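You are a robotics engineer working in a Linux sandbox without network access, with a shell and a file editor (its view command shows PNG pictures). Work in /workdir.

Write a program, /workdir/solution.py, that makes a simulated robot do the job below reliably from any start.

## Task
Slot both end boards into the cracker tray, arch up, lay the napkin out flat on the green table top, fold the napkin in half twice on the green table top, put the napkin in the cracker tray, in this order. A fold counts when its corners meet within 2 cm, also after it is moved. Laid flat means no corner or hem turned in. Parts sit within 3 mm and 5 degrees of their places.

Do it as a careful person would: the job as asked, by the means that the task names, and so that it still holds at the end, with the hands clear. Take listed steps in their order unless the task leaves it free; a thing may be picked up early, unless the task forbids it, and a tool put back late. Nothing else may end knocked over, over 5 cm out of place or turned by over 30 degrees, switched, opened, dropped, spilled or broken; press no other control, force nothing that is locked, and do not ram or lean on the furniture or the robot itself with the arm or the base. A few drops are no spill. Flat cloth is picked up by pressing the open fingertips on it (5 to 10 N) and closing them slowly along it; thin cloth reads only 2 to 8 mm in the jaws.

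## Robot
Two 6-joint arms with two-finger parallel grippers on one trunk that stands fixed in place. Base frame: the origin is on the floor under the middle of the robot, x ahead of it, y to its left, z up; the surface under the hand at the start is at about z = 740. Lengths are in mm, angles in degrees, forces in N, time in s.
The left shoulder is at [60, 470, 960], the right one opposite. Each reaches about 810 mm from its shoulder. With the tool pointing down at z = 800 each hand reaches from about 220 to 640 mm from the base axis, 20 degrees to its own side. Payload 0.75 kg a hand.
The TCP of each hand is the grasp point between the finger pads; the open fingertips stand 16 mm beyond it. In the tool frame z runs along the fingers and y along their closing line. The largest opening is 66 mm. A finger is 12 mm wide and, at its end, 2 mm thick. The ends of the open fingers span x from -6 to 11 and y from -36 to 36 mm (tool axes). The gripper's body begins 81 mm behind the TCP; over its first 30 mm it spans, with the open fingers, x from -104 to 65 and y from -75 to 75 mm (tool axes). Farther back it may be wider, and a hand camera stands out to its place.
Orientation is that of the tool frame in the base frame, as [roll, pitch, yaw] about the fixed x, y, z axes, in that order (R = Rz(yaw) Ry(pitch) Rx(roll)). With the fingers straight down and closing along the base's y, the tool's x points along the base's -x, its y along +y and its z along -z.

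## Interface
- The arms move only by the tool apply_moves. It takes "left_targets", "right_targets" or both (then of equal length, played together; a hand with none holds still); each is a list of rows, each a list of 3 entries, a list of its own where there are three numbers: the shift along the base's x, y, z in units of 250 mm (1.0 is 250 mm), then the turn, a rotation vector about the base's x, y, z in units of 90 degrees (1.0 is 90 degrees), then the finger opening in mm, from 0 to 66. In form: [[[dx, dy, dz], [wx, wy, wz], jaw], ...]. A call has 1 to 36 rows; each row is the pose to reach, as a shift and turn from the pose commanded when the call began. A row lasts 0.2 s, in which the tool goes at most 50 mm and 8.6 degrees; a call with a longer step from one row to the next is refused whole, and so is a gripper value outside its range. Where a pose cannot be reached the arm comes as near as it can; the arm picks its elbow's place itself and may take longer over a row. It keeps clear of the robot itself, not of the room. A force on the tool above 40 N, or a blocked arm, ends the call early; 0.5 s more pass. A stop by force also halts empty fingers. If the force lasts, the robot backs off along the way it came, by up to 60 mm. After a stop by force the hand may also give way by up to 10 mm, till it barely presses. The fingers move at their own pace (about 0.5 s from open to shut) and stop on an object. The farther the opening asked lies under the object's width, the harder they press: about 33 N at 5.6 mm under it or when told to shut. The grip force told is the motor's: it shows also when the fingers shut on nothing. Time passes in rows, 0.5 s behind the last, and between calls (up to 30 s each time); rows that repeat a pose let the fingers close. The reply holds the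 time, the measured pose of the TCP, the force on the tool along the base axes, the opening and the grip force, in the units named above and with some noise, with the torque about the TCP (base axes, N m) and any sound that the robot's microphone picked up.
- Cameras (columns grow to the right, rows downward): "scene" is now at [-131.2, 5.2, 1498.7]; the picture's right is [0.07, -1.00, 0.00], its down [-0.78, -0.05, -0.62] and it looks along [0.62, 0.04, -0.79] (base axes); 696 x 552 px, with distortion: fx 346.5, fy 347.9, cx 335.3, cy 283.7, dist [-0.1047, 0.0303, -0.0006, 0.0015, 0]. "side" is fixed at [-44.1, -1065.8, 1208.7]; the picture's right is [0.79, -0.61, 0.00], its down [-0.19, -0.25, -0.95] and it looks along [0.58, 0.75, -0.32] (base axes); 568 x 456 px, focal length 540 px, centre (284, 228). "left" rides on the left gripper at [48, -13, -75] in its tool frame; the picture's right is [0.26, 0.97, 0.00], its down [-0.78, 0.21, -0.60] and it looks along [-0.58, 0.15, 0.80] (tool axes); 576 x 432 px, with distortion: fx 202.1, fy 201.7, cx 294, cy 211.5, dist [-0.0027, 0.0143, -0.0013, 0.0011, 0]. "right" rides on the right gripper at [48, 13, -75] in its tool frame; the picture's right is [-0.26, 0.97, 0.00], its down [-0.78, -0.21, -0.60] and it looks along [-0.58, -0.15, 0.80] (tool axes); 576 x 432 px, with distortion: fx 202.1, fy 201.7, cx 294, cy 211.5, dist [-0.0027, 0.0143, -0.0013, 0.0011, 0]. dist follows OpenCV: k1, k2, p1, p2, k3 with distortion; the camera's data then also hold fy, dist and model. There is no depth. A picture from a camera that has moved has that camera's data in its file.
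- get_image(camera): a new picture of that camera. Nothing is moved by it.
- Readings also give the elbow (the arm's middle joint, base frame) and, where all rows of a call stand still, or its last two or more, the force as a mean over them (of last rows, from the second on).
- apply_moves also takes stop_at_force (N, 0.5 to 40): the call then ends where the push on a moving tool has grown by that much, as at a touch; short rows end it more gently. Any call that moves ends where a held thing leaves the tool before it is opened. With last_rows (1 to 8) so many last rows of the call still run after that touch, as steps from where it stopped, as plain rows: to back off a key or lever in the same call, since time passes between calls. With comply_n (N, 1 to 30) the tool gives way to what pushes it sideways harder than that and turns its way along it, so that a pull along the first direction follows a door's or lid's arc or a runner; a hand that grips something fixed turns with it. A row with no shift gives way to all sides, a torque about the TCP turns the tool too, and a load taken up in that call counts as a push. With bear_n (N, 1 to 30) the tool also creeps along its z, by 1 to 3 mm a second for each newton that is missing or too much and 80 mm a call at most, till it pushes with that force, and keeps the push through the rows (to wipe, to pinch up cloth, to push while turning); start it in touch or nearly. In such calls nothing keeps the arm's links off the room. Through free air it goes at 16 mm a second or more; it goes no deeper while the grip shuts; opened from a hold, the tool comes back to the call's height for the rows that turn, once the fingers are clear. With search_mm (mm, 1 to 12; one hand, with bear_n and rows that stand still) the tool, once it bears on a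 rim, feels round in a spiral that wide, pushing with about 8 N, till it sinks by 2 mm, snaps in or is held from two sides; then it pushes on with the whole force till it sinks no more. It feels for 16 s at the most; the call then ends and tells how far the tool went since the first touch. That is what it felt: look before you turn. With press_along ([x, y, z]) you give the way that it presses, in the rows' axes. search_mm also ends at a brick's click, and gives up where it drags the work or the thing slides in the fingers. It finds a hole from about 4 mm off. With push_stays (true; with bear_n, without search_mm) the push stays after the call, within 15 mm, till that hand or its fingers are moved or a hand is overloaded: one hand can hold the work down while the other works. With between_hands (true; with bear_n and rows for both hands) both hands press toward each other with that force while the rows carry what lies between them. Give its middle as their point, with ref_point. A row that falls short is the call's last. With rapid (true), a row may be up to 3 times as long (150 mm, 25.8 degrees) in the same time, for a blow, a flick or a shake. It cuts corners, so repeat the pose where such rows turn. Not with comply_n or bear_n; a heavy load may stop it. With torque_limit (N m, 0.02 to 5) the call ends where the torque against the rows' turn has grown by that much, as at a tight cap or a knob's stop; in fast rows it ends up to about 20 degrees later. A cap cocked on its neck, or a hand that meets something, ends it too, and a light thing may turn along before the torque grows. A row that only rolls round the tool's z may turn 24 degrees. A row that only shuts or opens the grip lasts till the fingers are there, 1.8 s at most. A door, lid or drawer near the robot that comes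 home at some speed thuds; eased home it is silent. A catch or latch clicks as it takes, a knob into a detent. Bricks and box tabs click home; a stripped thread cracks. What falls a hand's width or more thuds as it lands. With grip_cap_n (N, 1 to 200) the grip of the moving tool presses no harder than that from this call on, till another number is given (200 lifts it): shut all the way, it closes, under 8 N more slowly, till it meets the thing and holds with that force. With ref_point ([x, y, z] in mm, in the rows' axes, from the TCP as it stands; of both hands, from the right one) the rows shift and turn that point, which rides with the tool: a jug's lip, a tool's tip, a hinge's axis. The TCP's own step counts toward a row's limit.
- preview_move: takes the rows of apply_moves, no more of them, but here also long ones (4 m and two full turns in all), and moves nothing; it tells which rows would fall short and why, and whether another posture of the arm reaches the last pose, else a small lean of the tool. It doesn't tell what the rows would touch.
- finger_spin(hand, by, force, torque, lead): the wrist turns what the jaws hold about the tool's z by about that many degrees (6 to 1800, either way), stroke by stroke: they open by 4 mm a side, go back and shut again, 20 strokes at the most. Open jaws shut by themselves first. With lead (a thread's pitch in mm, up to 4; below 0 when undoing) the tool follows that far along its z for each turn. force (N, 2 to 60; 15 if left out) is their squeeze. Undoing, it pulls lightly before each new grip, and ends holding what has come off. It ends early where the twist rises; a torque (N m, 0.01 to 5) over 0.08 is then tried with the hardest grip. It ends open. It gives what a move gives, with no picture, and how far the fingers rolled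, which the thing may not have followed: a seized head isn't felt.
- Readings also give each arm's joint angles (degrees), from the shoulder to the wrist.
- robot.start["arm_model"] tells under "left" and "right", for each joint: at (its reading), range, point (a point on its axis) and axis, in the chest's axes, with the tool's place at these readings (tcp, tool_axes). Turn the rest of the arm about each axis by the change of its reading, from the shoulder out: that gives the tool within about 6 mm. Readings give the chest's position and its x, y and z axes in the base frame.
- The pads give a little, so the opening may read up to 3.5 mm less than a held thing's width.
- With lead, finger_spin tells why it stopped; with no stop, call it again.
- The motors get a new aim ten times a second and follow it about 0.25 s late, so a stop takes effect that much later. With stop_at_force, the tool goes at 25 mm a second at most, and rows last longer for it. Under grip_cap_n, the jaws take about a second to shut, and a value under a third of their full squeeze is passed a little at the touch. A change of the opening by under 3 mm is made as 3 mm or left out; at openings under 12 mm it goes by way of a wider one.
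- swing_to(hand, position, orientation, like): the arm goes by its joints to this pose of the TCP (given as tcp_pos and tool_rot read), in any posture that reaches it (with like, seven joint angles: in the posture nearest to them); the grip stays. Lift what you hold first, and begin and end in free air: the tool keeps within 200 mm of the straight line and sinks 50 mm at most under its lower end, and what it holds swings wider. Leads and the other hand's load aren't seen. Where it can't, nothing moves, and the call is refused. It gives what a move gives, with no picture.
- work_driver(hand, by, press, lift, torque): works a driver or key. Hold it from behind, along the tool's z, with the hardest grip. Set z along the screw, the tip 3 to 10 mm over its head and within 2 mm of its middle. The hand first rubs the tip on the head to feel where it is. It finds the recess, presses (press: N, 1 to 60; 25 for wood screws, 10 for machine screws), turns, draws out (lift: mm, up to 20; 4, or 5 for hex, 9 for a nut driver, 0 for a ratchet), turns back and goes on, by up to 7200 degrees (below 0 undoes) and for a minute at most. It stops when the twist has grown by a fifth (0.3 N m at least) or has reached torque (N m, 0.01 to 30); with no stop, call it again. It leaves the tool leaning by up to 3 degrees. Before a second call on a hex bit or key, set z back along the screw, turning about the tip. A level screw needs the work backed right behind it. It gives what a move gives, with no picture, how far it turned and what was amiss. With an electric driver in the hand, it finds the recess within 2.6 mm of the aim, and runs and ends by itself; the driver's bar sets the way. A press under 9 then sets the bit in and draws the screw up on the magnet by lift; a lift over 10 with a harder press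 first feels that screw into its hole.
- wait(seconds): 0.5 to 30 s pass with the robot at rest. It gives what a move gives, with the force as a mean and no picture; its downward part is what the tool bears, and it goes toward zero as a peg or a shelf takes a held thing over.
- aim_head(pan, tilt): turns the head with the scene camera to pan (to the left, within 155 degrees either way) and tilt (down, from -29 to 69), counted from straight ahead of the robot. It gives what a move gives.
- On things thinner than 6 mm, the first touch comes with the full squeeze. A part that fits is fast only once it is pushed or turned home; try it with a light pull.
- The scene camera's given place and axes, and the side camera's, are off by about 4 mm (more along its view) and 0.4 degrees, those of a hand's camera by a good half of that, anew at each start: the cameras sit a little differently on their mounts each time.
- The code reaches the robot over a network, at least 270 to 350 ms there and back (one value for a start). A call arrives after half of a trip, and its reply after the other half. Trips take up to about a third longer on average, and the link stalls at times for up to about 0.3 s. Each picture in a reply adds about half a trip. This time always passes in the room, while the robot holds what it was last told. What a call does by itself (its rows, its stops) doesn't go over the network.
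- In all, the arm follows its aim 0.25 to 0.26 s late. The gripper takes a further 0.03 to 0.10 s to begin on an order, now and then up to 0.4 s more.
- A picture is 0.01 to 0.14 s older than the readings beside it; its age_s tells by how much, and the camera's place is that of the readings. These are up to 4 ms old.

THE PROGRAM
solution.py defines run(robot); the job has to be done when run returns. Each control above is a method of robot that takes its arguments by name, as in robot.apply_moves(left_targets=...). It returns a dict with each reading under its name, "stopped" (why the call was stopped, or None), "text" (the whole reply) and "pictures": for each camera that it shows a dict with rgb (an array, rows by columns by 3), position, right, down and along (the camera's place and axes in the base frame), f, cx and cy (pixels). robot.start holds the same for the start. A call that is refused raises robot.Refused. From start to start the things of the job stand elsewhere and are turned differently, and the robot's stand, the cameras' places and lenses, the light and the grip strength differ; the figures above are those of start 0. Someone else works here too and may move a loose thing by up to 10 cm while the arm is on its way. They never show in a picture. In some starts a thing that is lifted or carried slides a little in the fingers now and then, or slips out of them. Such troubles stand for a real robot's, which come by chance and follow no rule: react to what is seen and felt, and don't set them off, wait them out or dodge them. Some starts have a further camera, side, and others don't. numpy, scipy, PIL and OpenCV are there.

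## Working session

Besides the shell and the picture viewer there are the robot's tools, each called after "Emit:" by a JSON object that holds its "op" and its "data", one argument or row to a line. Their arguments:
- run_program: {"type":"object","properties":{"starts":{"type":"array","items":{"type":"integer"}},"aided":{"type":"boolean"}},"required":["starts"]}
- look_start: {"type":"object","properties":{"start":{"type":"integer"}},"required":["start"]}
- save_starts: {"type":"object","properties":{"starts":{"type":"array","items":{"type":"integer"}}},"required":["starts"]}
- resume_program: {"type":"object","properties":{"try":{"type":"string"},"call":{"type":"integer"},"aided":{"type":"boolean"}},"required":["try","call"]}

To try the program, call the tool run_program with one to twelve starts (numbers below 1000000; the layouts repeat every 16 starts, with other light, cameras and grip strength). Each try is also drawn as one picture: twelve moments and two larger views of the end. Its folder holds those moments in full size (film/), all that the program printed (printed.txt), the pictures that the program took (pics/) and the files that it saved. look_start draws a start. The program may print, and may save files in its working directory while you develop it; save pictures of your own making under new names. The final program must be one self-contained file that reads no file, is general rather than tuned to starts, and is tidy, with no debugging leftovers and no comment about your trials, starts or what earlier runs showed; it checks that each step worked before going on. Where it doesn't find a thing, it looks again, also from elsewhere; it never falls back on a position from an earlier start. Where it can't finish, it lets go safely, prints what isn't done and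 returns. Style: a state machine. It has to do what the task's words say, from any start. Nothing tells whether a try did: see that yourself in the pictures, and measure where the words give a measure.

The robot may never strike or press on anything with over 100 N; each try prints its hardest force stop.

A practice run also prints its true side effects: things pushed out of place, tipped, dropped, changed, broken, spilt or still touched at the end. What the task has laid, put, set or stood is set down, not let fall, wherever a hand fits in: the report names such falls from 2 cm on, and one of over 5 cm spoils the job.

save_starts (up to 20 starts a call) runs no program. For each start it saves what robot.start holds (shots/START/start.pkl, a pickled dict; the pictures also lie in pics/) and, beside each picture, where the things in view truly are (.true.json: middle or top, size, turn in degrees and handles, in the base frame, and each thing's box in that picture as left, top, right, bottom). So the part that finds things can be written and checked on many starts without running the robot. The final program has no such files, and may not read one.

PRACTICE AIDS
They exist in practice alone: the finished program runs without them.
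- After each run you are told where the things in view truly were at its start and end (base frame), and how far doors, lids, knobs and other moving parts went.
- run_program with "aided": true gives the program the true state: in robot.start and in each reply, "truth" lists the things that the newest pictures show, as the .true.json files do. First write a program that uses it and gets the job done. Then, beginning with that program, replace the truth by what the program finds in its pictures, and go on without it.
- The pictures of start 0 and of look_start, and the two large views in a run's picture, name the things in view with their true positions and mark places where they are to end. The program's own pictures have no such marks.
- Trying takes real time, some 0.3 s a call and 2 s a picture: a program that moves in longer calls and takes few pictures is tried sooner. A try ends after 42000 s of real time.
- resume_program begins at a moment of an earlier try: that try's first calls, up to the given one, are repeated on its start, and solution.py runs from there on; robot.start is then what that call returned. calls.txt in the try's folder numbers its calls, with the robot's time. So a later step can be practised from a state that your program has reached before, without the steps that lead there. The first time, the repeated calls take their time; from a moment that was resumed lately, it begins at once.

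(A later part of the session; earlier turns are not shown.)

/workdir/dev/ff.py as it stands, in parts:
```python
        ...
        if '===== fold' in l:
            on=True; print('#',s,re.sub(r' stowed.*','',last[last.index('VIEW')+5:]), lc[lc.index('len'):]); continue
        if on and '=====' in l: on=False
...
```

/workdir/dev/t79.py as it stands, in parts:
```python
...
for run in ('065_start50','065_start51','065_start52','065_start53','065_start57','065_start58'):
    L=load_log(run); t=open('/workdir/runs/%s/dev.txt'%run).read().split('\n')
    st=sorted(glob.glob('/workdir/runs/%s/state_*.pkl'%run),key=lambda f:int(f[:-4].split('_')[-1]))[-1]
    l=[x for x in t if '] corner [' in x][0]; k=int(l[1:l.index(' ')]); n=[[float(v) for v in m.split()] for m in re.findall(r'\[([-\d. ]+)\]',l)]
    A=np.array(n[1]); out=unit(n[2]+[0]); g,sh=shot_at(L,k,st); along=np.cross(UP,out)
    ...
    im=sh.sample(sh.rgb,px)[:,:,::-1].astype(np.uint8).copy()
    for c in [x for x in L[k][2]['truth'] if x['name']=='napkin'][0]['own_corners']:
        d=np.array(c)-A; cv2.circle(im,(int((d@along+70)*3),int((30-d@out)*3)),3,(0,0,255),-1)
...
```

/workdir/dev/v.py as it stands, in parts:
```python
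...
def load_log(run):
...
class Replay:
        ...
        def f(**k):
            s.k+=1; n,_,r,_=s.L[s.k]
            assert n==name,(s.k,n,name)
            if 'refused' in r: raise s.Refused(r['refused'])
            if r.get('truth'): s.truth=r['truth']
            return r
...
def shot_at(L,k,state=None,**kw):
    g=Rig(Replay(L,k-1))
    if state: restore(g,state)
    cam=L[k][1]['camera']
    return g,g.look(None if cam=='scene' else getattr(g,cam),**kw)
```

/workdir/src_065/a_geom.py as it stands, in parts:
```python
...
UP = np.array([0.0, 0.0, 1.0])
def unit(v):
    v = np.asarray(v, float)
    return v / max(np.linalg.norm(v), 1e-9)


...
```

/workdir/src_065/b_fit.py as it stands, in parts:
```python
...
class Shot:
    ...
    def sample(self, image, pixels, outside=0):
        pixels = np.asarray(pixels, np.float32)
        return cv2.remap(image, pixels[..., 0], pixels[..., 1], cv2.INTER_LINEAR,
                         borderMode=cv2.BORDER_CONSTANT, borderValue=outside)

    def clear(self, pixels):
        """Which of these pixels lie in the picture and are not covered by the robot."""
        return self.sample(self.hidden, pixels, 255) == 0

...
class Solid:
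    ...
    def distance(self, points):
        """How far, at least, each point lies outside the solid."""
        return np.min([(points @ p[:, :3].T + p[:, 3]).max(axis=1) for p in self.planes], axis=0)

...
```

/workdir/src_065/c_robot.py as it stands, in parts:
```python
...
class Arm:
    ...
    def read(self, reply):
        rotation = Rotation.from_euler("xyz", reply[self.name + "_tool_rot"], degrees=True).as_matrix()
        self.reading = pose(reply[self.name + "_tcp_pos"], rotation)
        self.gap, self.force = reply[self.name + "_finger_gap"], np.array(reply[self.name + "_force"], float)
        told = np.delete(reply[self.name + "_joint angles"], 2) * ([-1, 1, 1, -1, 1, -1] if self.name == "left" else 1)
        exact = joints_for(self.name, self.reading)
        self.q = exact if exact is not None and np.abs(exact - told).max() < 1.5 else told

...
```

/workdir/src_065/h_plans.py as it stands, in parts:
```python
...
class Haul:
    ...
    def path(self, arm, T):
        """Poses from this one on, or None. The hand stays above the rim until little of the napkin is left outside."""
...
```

```bash
cd /workdir
cat dev/p.py; sed -n 1,60p dev/v.py; cat src/c_robot.py
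```

```text
def sub(f,a,b,n=1):
    f='/workdir/src/'+f+('' if f.endswith('.py') else '.py')
    s=open(f).read(); assert s.count(a)>=1,(f,a); assert n!=1 or s.count(a)==1,(f,a,s.count(a)); open(f,'w').write(s.replace(a,b))
def between(f,a,b,new):
    f='/workdir/src/'+f+('' if f.endswith('.py') else '.py')
    s=open(f).read(); i=s.index(a); j=s.index(b,i) if b else len(s); open(f,'w').write(s[:i]+new+s[j:])
from u import *
import re
for f in sorted(glob.glob('/workdir/src/[b-y]_*.py')): exec(compile(open(f).read(),f,'exec'))
def draw(shot,bodies,others=(),k=2,crop=None):
    im=cv2.resize(shot.rgb[:,:,::-1].astype(np.uint8),None,fx=k,fy=k,interpolation=cv2.INTER_CUBIC)
    for c in cv2.findContours(shot.hidden,cv2.RETR_LIST,cv2.CHAIN_APPROX_NONE)[0]: cv2.polylines(im,[c*k],True,(255,128,0),1)
    A=[]
    for b in bodies:
        e=Edges(shot,b,list(bodies)+list(others))
        if not len(e.at): continue
        e.seek_edge(1.5); A.append(e.at)
        for p,w,m in zip(e.at,e.weight/e.density,e.misses()):
            cv2.circle(im,tuple(np.round(((p+.5)*k-.5)*16).astype(int)),14,(255,255,0) if w>.3 and abs(m)<.8 else (0,0,255),-1,cv2.LINE_AA,4)
    if crop and A:
        A=np.vstack(A); a=np.maximum((A.min(0)-crop)*k,0).astype(int); b=((A.max(0)+crop)*k).astype(int); im=im[a[1]:b[1],a[0]:b[0]]
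    return im
class Fake:
    class Refused(Exception): pass
    def __init__(s,start): s.start=start
    def get_image(s,camera): return {'pictures':s.start['pictures']}
def start_rig(s): return Rig(Fake(pickle.load(open(f'/workdir/shots/{s}/start.pkl','rb'))))
def start_truth(s): return json.load(open(f'/workdir/shots/{s}/pics/000_scene.true.json'))['things']
def load_log(run):
    d=glob.glob(f'/workdir/runs/{run}*')[0] if not os.path.isdir(run) else run
    L=pickle.load(open(d+'/log.pkl','rb')); files=sorted(glob.glob(d+'/pics/*.png'))
    by={}
    for f in files: by.setdefault(os.path.basename(f)[:-4].split('_')[1],[]).append(f)
    for cam,fs in by.items():
        ents=[e[2]['pictures'][cam] for e in L if cam in (e[2].get('pictures') or {})]
        for p,f in zip(ents[::-1],fs[::-1]): p['rgb']=cv2.imread(f)[:,:,::-1].copy(); p['file']=f
    return L
class Replay:
    class Refused(Exception): pass
    def __init__(s,L,at=0):
        s.L=L; s.k=at
        s.start=[e[2] for e in L[:at+1] if 'left_tcp_pos' in e[2]][-1]; s.truth=L[at][2].get('truth')
    def thing(s, name): return [t for t in s.truth or [] if t["name"] == name and "centre" in t]
    def __getattr__(s,name):
        def f(**k):
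            s.k+=1; n,_,r,_=s.L[s.k]
            assert n==name,(s.k,n,name)
            if 'refused' in r: raise s.Refused(r['refused'])
            if r.get('truth'): s.truth=r['truth']
            return r
        return f
def restore(rig, path):
    d = pickle.load(open(path, "rb")); rig.head_error = d["head"]; rig.head_doubt=(1.0,0.12)
    for a in (rig.left, rig.right): a.offsets, a.mount, a.side, a.jaw = d["arms"][a.name]
    return d["extra"]
def shot_at(L,k,state=None,**kw):
    g=Rig(Replay(L,k-1))
    if state: restore(g,state)
    cam=L[k][1]['camera']
    return g,g.look(None if cam=='scene' else getattr(g,cam),**kw)


# ---------------------------------------------------------------- the robot

class Setback(Exception):
    """A step did not work out; the state machine looks again and decides what to do."""


JOINT_AXES = (2, 1, 1, 2, 1, 2)
JOINT_GIVE = np.array([0.046, 0.016, 0.021, 0.0, 0.0, 0.0])
PAD_X = 4.2
CAMERA_AT = np.array([48.0, 0.0, -75.0])
BLADE = np.vstack([box([-1.0, 9.4], [0.0, 0.8], [TIP]),
                   [[-17.2, 4.4, -30], [22.5, 4.4, -30], [-13.0, 20.0, -30], [17.4, 23.5, -30]]])
FINGER_COVER = [np.vstack([box([-1, 10], [0, 2], [TIP]), box([-25], [6, 12], [-54]),
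                           box([22], [4, 24], [-32]), box([24], [4, 30], [-62])]),
                np.vstack([box([-25, 22], [6, 58], [-70, -40]), box([31], [8, 44], [-70, -46])])]
HAND_COVER = [box([-35, 65], [-78, 78], [-125, -68]), box([-110, 40], [-35, 35], [-215, -100])]


def command_for(q, side):
    """What the soft joints must be told so as to stand at q, on this side (-1 to 1) of their dead bands."""
    upper = rot_y(q[1])
    fore = upper @ rot_y(q[2])
    levers = np.array([upper[0] @ UPPER_ARM, FOREARM * fore[0, 2],
                       WRIST_TO_TCP * (fore @ rot_z(q[3]) @ rot_y(q[4]))[0, 2]]) / FOREARM
    shoulder, elbow = levers @ [1.0, 0.7, 0.3], levers @ [0.0, 1.0, 0.45]
    return q - [0, shoulder, 0.68 * elbow, 0, 0, 0] + side * [0.25, 0.18 + 0.43 * abs(shoulder), 0.5, 0.15, 0.22, 0.2]


def finger_parts(parts, gap):
    return [(part + [0, gap / 2, 0]) * [1, side, 1] for side in (1, -1) for part in parts]


def tool_pose(point, yaw, lean=0.0, toward=None):
    """The tool with its x toward the bearing yaw and its fingers leaning toward another (or the same) bearing."""
    toward = yaw if toward is None else toward
    return pose(point, turn(-heading(toward + 90) * lean) @ rot_z(yaw + 180) @ rot_y(180))


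def tool_yaw(T):
    """The yaw that tool_pose was given for this pose."""
    axis = np.cross(T[:3, 2], -UP)
    return yaw_of(turn(unit(axis) * math.degrees(math.acos(np.clip(-T[2, 2], -1, 1)))) @ T[:3, :3])


def viewing_pose(target, eye, yaw, slant=0.0):
    """The tool with its camera at eye and the target this many degrees off the fingers' line, toward the tool's -x."""
    start = tool_pose((0, 0, 0), yaw, -slant, yaw + 180)[:3, :3]
    have, want = start @ rot_y(-slant)[:, 2], unit(np.asarray(target) - eye)
    rotation = turn(unit(np.cross(have, want)) * math.degrees(math.acos(np.clip(have @ want, -1, 1)))) @ start
    return pose(eye - rotation @ CAMERA_AT, rotation)


def camera_pose(picture):
    u, _, v = np.linalg.svd(np.column_stack([picture["right"], picture["down"], picture["along"]]))
    return pose(picture["position"], u @ v)


class Arm:
    """One arm: its readings, and what is known about the errors in them."""

    def __init__(self, name, reply):
        self.name, self.jaw = name, 66.0
        self.offsets, self.mount = np.zeros(6), np.eye(4)
        self.side, self.floor, self.pressing = np.zeros(6), 0.0, False
        self.read(reply)

    def read(self, reply):
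        rotation = Rotation.from_euler("xyz", reply[self.name + "_tool_rot"], degrees=True).as_matrix()
        self.reading = pose(reply[self.name + "_tcp_pos"], rotation)
        self.gap, self.force = reply[self.name + "_finger_gap"], np.array(reply[self.name + "_force"], float)
        told = np.delete(reply[self.name + "_joint angles"], 2) * ([-1, 1, 1, -1, 1, -1] if self.name == "left" else 1)
        exact = joints_for(self.name, self.reading)
        self.q = exact if exact is not None and np.abs(exact - told).max() < 1.5 else told

    @property
    def pose(self):
        return forward(self.name, self.q + self.offsets)

    @property
    def tip(self):
        return apply(self.pose, [PAD_X, 0, TIP])

    def joints(self, T):
        q = joints_for(self.name, T)
        if q is None:
            raise Setback(f"a pose is out of the {self.name} arm's reach")
        return q - self.offsets

    def commanded(self):
        """The pose that the arm has been told, which lies inside the table while it bears on that."""
        if not self.pressing:
            return forward(self.name, command_for(self.q, self.side))
        levers = np.array([forward(self.name, self.q + step)[:3, 3] - self.reading[:3, 3] for step in np.eye(6)])
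        return forward(self.name, command_for(self.q, np.zeros(6)) - JOINT_GIVE * (levers @ self.force))

    def lead(self, rows):
        """The poses to command for rows of (joint angles, opening), each joint led through its dead band."""
        last, commands = self.q, []
        for q, jaw in rows:
            push = np.clip(np.abs(q - last) / 0.08 - 0.5, 0, 1)
            self.side, last = self.side + push * (np.sign(q - last) - self.side), np.where(push > 0, q, last)
            commands.append((forward(self.name, command_for(q, self.side)), jaw))
        return commands

    def slack(self, T):
        """Degrees left to the nearest joint's end or the wrist's straight posture; below 0 out of reach."""
        q = joints_for(self.name, T)
        if q is None:
            return -90.0
        q = q - self.offsets
        return min(np.min(q - JOINT_LOW), np.min(JOINT_HIGH - q), q[4] - 8.0)

    def follows(self, path):
        """Whether no joint has to swing round between these poses."""
        return np.abs(np.diff([self.joints(T) for T in path], axis=0)).max(initial=0) < 75

    def nearest(self, T):
        """This pose, leaning outward as much as it takes to bring it within reach."""
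        axis = -heading(bearing(T[:3, 3] - SHOULDER[self.name]) + 90)
        leaning = (pose(T[:3, 3], turn(axis * lean) @ T[:3, :3]) for lean in (0, 4, 8, -8, 14, -14, 22, 32))
        return next((P for P in leaning if self.slack(P) > 1), T)

    def route(self, A, B):
        """Poses from A to B that turn about the vertical, the way that the wrist allows."""
        a, b = self.joints(A), self.joints(B)
        likely = (b - a) @ [1, 0, 0, -0.5, 0, -1]
        swing, poses = likely + wrap(tool_yaw(B) - tool_yaw(A) - likely), [A]
        for part in (0.2, 0.4, 0.6, 0.8):
            T = blend(A @ pose(rotation=A[:3, :3].T @ rot_z(part * swing) @ A[:3, :3]),
                      B @ pose(rotation=B[:3, :3].T @ rot_z((part - 1) * swing) @ B[:3, :3]), part)
            inward, plain = heading(bearing(SHOULDER[self.name] - T[:3, 3])), a + part * (b - a)
            nearer = (shifted(T, inward * step) for step in (0, 15, 30, 60, 90))
            poses.append(next((P for P in nearer if self.slack(P) > 1 and np.abs(self.joints(P) - plain).max() < 60),
                              forward(self.name, plain + self.offsets)))
        return poses + [B]

    def covers(self):
        """Convex hulls round the arm's links, in the base frame."""
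        q = self.q + self.offsets
        upper = pose(SHOULDER[self.name], rot_z(q[0]) @ rot_y(q[1]))
        fore = upper @ pose(UPPER_ARM, rot_y(q[2]))
        return ([apply(upper, box([-35, 35], [-55, 55], [-60, 330])),
                 apply(fore, box([-35, 35], [-50, 50], [-90, 130])), apply(fore, box([-38, 38], [-35, 35], [130, 330]))]
                + [apply(self.pose, part) for part in HAND_COVER + finger_parts(FINGER_COVER, self.gap)])


class Rig:
    """Moves the arms to true poses and takes pictures with calibrated cameras."""

    def __init__(self, robot):
        self.robot = robot
        self.left, self.right = Arm("left", robot.start), Arm("right", robot.start)
        self.head_error, self.head_doubt = np.eye(4), (5.0, 0.4)

    def call(self, control, **arguments):
        try:
            reply = getattr(self.robot, control)(**arguments)
        except self.robot.Refused as refusal:
            raise Setback(f"{control} was refused: {refusal}") from None
        if "left_tcp_pos" in reply:
            self.left.read(reply)
            self.right.read(reply)
        return reply

    def look(self, arm=None, shift=1.0, twist=0.4):
        """A picture from an arm's camera, or from the scene camera."""
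        name = "scene" if arm is None else arm.name
        picture = self.call("get_image", camera=name)["pictures"][name]
        if arm is None:
            shot = Shot(picture, Frame(camera_pose(picture) @ self.head_error, Play(*self.head_doubt)))
        else:
            hand = Frame(arm.pose, Play(shift, twist))
            shot = Shot(picture, Frame(inverse(arm.reading) @ camera_pose(picture) @ arm.mount, parent=hand))
            shot.hand = hand
            for part in finger_parts(FINGER_COVER, arm.gap):
                shot.hide(apply(arm.pose, part), 3)
        for other in (self.left, self.right):
            for part in other.covers() if other is not arm else ():
                shot.hide(part, 2)
        shot.trim_hidden()
        return shot

    def play(self, tracks, **options):
        """Runs rows (joint angles, opening) per arm, with long steps parted and in as many calls as it takes."""
        pressing, commands = "bear_n" in options, {}
        for arm in tracks:
            arm.pressing &= not pressing
            commands[arm], arm.pressing = [(arm.commanded(), arm.jaw)], pressing
        for rows in zip(*[arm.lead(rows) for arm, rows in tracks.items()]):
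            count = math.ceil(max(np.max(np.divide(apart(done[-1][0], T), [48.0, 8.3]), initial=0.1)
                                  for done, (T, _) in zip(commands.values(), rows)))
            for done, (T, jaw) in zip(commands.values(), rows):
                done += [(blend(done[-1][0], T, (k + 1) / count), jaw) for k in range(count)]
        for first in range(0, max(map(len, commands.values())) - 1, 36):
            parts = {arm: rows[first:first + 37] for arm, rows in commands.items()}
            reply = self.call("apply_moves", **options, **{arm.name + "_targets": [
                [((T[:3, 3] - start[:3, 3]) / 250).tolist(), (turn_vector(T[:3, :3] @ start[:3, :3].T) / 90).tolist(), float(jaw)]
                for T, jaw in rows] for arm, ((start, _), *rows) in parts.items()})
            for arm, rows in parts.items():
                arm.jaw = rows[-1][1]
            if reply["stopped"] or any(apart(arm.reading, rows[-1][0])[0] > 70 for arm, rows in parts.items()):
                break
        return reply

    def move(self, paths, jaw=None, speed=170.0, hold=0, by_joints=False, **options):
        """Moves arms together along paths of true poses, at this many mm a second at most."""
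        paths = {arm: [arm.pose] + (path if isinstance(path, list) else [path]) for arm, path in paths.items()}
        tracks = {arm: [] for arm in paths}
        for leg in range(1, len(next(iter(paths.values())))):
            curves = {arm: self.curve(arm, *path[leg - 1:leg + 1], by_joints) for arm, path in paths.items()}
            count = max(self.row_count(arm, curve, speed) for arm, curve in curves.items())
            for arm, curve in curves.items():
                opening = arm.jaw if jaw is None else jaw.get(arm, arm.jaw) if isinstance(jaw, dict) else jaw
                tracks[arm] += [(curve((k + 1) / count), opening) for k in range(count)]
        return self.play({arm: rows + rows[-1:] * hold for arm, rows in tracks.items()}, **options)

    @staticmethod
    def curve(arm, A, B, by_joints):
        if by_joints:
            a, b = arm.joints(A), arm.joints(B)
            return lambda part: a + part * (b - a)
        return lambda part: arm.joints(blend(A, B, part))

    @staticmethod
    def row_count(arm, curve, speed):
        poses = [forward(arm.name, curve(part)) for part in np.linspace(0, 1, 7)]
        length, angle = 6 * np.max([apart(a, b) for a, b in zip(poses, poses[1:])], axis=0)
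        return max(math.ceil(length / min(speed * 0.2, 36.0)), math.ceil(angle / 6.2), 1)

    def settle(self, goals, within=1.5, tries=2):
        """Corrects the arms until they stand this close to their goals."""
        for _ in range(tries):
            off = {arm: T for arm, T in goals.items() if np.dot(apart(arm.pose, T), [1.0, 1.5]) > within}
            if off:
                self.move(off, speed=80)

    def travel(self, goals, jaw=None, height=900.0):
        """Takes arms to poses by way of a safe height."""
        paths = {}
        for arm, goal in goals.items():
            paths[arm] = arm.route(*(self.raised(arm, T, height) for T in (arm.pose, goal))) + [goal]
        reply = self.move(paths, jaw, by_joints=True)
        for arm, goal in goals.items():
            if reply["stopped"] or apart(arm.pose, goal)[0] > 30:
                raise Setback(f"the {arm.name} arm did not arrive")

    def park(self, *arms):
        """Takes the hands up and aside, out of the scene camera's view of the table."""
        goals = {arm: tool_pose([270, 480 if arm is self.left else -520, 1080], 180) for arm in arms}
        goals = {arm: T for arm, T in goals.items() if apart(arm.pose, T)[0] > 30}
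        try:
            if goals:
                self.travel(goals)
        except Setback:
            for arm in goals:
                away = unit((arm.pose[:3, 3] - (self.right if arm is self.left else self.left).pose[:3, 3]) * [0.3, 1, 0])
                self.move({arm: [arm.nearest(shifted(arm.pose, away * step + UP * step / 3)) for step in (45, 90)]})
            for arm, T in goals.items():
                self.travel({arm: T})

    @staticmethod
    def raised(arm, T, height):
        for part in (1.0, 0.75, 0.5, 0.25):
            higher = shifted(T, UP * part * max(height - T[2, 3], 0))
            if arm.slack(higher) > 0:
                return higher
        return T

    def grip(self, arms, jaw, **options):
        """Opens or shuts the fingers where the hands stand."""
        return self.play({arm: [(arm.q, jaw)] * 2 for arm in arms}, **options)
```

```bash
cd /workdir; python3 - <<'E'
import sys; sys.path.insert(0,'dev')
from p import *
s=open('src/g_cloth.py').read()
s+='''

def bluntness(shot, corner, outward):
    """How far the cloth ends short of the point where its hems meet: half the distance between the tips of its layers."""
    short, aside = np.meshgrid(np.arange(-4, 30, 0.5), np.arange(-22, 22.1, 0.5), indexing="ij")
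    points = corner - short[..., None] * outward + aside[..., None] * np.cross(UP, outward)
    pixels = shot.pixels(points.reshape(-1, 3)).reshape(*short.shape, 2)
    cloth = (shot.sample(shot.red, pixels) > 0.085) & shot.clear(pixels) & (np.abs(aside) < short + 6)
    return short[np.argmax(np.r_[cloth.sum(axis=1)[:-1], 9] > 3), 0]
'''
open('src/g_cloth.py','w').write(s)
E
cat > dev/t80.py <<'E'
from v import *
for run in sorted(glob.glob('/workdir/runs/06[15]_start*')):
    t=open(run+'/dev.txt').read().split('\n')
    ls=[x for x in t if '] corner [' in x and 'None' not in x]
    if not ls: continue
    L=load_log(run)
    st=sorted(glob.glob(run+'/state_*.pkl'),key=lambda f:int(f[:-4].split('_')[-1]))[-1]
    for l in ls[:1]:
        k=int(l[1:l.index(' ')]); n=[[float(v) for v in m.split()] for m in re.findall(r'\[([-\d. ]+)\]',l)]
        A=np.array(n[1]); out=unit(n[2]+[0]); g,sh=shot_at(L,k,st); along=np.cross(UP,out)
        C=np.array([x for x in L[k][2]['truth'] if x['name']=='napkin'][0]['own_corners'])
        print(run[-11:],'blunt',bluntness(sh,A,out),'spread %.0f'%spatial.distance.pdist(C).max(),'lat',((C-A)@along).round(),'long',((C-A)@out).round(),'z',(C[:,2]-740).round())
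E
cd dev; python3 t80.py
```

```text
061_start32 blunt 2.0 spread 21 lat [-2. -1. -3. -8.] long [  1.  -2.  -0. -19.] z [7. 1. 6. 3.]
061_start35 blunt 4.0 spread 20 lat [  2.  -2.  -5. -11.] long [-13.  -8.  -7. -12.] z [15.  7.  1.  1.]
061_start41 blunt 17.5 spread 31 lat [ 17.  -0. -14.  12.] long [-18. -19. -18. -34.] z [4. 1. 7. 3.]
061_start43 blunt 3.0 spread 16 lat [ 7.  3. -1. 14.] long [ -4.  -8.  -6. -12.] z [3. 1. 1. 3.]
061_start45 blunt 12.0 spread 39 lat [-5. 19. 16. -1.] long [-16. -47. -18. -20.] z [1. 1. 1. 1.]
065_start50 blunt 13.0 spread 27 lat [17. 17. -9.  4.] long [-11. -13.  -8.  -9.] z [1. 2. 1. 2.]
065_start51 blunt 4.5 spread 22 lat [-11.   8.  -7.  -1.] long [-10. -20.  -9.  -7.] z [3. 5. 1. 1.]
065_start52 blunt 1.5 spread 11 lat [-4. -9. -6. -1.] long [ -4. -13.  -7.  -7.] z [2. 3. 4. 1.]
065_start53 blunt 9.5 spread 22 lat [-7. 14.  3.  1.] long [-10. -17. -14. -17.] z [3. 4. 2. 2.]
065_start57 blunt 14.5 spread 23 lat [12. 17. -7. 15.] long [-16. -15. -15. -19.] z [1. 1. 3. 3.]
065_start58 blunt 1.5 spread 8 lat [-1.  1. -5.  3.] long [-1. -1. -6. -8.] z [1. 1. 4. 4.]
```

```bash
cd /workdir; for s in 48 50 51 52 53 57 58; do echo == $s; grep -A2 "===== check_fold" runs/065_start$s/dev.txt | grep -E "VIEW|cloth" | cut -c1-200 | sed 's/.*d \[/d [/; s/stowed.*//; s/.*len/len/' | paste - -; done; for s in 39 40 47 45; do echo == $s; grep -A2 "===== check_fold" runs/061_start$s/dev.txt | grep -E "VIEW|cloth" | cut -c1-200 | sed 's/.*d \[/d [/; s/stowed.*//; s/.*len/len/' | paste - -; done; cat dev/dry.py dev/dryall.sh
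```

```text
== 48
d [ 2  5  6 28 28 29] 	len [175. 191. 177. 169.] blunt [ 2. 20.  0.  2.] rag [10.  9.  1.  8.] area 0.27 skew -7 flaws 19.0
d [ 2  5  6 26 27 29] 	len [175. 194. 175. 170.] blunt [ 1. 20.  1.  4.] rag [13.  9.  1.  8.] area 0.27 skew -6 flaws 19.0
d [ 4  7 10 24 25 30] 	len [175. 187. 175. 169.] blunt [ 2. 19.  0.  1.] rag [17. 12.  1.  4.] area 0.27 skew -4 flaws 19.0
== 50
d [ 2  6  7 21 27 28] 	len [176. 183. 175. 170.] blunt [ 6. 20.  0.  6.] rag [ 9. 12.  1.  5.] area 0.26 skew -12 flaws 19.1
d [ 2 13 14 14 27 27] 	len [173. 188. 178. 175.] blunt [ 8. 17.  1.  7.] rag [10.  7.  1.  6.] area 0.27 skew -12 flaws 18.9
== 51
d [ 5  6 10 18 22 25] 	len [180. 175. 176. 173.] blunt [3. 9. 0. 3.] rag [ 4. 11.  1.  2.] area 0.27 skew -4 flaws 19.0
d [ 5  5 10 17 20 23] 	len [177. 178. 173. 174.] blunt [5. 4. 1. 4.] rag [3. 9. 1. 2.] area 0.27 skew 7 flaws 19.1
d [ 5  5 10 17 20 23] 	len [176. 179. 172. 175.] blunt [5. 4. 1. 2.] rag [3. 7. 1. 3.] area 0.27 skew 8 flaws 19.1
== 52
d [ 3  5  5  9 10 11] 	len [177. 174. 175. 169.] blunt [3. 2. 2. 3.] rag [2. 2. 1. 3.] area 0.26 skew 10 flaws 19.3
d [ 4  5  5  7 10 11] 	len [167. 175. 171. 171.] blunt [1. 2. 2. 4.] rag [2. 2. 1. 6.] area 0.25 skew 6 flaws 19.4
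== 53
d [ 4 11 11 12 13 22] 	len [179. 181. 175. 169.] blunt [ 1. 10.  1.  2.] rag [2. 8. 1. 3.] area 0.27 skew -3 flaws 19.0
d [ 4 11 11 12 13 22] 	len [177. 183. 176. 171.] blunt [ 1. 10.  0.  3.] rag [2. 5. 1. 3.] area 0.27 skew -3 flaws 19.0
== 57
d [ 5  9 14 18 23 31] 	len [180. 185. 175. 168.] blunt [ 2. 20.  2.  2.] rag [11.  8.  2.  3.] area 0.27 skew -11 flaws 19.0
d [ 5  5  7 19 23 26] 	len [173. 186. 173. 167.] blunt [ 2. 14.  3.  4.] rag [6. 7. 3. 6.] area 0.26 skew -4 flaws 19.2
d [ 4  4  5 18 22 22] 	len [186. 175. 169. 173.] blunt [14.  2.  4.  1.] rag [6. 2. 5. 5.] area 0.26 skew 7 flaws 19.1
== 58
d [ 2  7  9  9  9 10] 	len [171. 173. 177. 167.] blunt [1. 2. 3. 5.] rag [3. 6. 2. 5.] area 0.25 skew 9 flaws 19.4
d [2 7 7 8 9 9] 	len [172. 176. 172. 172.] blunt [1. 0. 4. 1.] rag [3. 1. 2. 2.] area 0.26 skew -6 flaws 19.3
== 39
d [ 5  5  8 21 24 26] 	len [175. 185. 174. 169.] blunt [ 2. 15.  1.  3.] rag [14. 13.  2.  2.] area 0.27 skew -7 flaws 24.4
== 40
d [ 4  6  7 26 31 31] 	len [174. 190. 174. 170.] blunt [ 4. 21.  1.  2.] rag [19. 13.  1.  6.] area 0.27 skew -9 flaws 24.4
d [ 8 18 26 33 34 38] 	len [167. 179. 176. 173.] blunt [ 2. 19.  2.  4.] rag [15.  9.  2.  4.] area 0.26 skew -17 flaws 24.8
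== 47
d [10 20 21 24 30 42] 	len [177. 197. 174. 174.] blunt [17. 20.  1.  3.] rag [12. 16.  1. 12.] area 0.27 skew 1 flaws 24.2
== 45
d [ 6 15 17 29 33 37] 	len [169. 177. 182. 171.] blunt [ 1. 10.  2. 10.] rag [7. 6. 1. 8.] area 0.26 skew -5 flaws 24.6
d [ 5 17 20 29 34 39] 	len [182. 183. 175. 177.] blunt [ 1. 15.  1.  5.] rag [6. 7. 1. 2.] area 0.28 skew -2 flaws 24.1
# dry run of the built solution.py on a dummy robot: dry.py picture...
from dummy import *
os.makedirs('/tmp/dry',exist_ok=True); os.chdir('/tmp/dry')
st=pickle.load(open('/workdir/shots/9/start.pkl','rb'))
fs=sys.argv[1:] or ['008_start9/pics/068']
G={}; exec(compile(open('/workdir/solution.py').read(),'solution.py','exec'),G)
G['Job'].orient=lambda J:(J.search(J.track_tray,'t'),os.environ.get('FIRST','spread'))[1]
G['find_corner']=lambda s,c,o:c
D=Dummy(st,None); pics=[picture('/workdir/runs/'+f+'_scene.png') for f in fs]; D.pic=pics[0]
view=G['Job'].view_napkin
def nxt(J):
    if pics: D.pic=pics.pop(0)
    return view(J)
G['Job'].view_napkin=nxt
G['run'](D)
t=open('dev.txt').read(); print(len(t.split('\n')),'lines;',[l[:150] for l in t.split('\n') if 'HOOK' in l or 'SETBACK' in l or 'Error' in l][:4])
cd /workdir/dev; python3 dry.py 026_start0/pics/034 026_start0/pics/047 063_start0/pics/102 063_start0/pics/111 061_start43/pics/119 061_start43/pics/128 063_start0/pics/111 063_start0/pics/083 060_start0/pics/154 060_start0/pics/165 060_start0/pics/193 2>&1 | tail -5
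```

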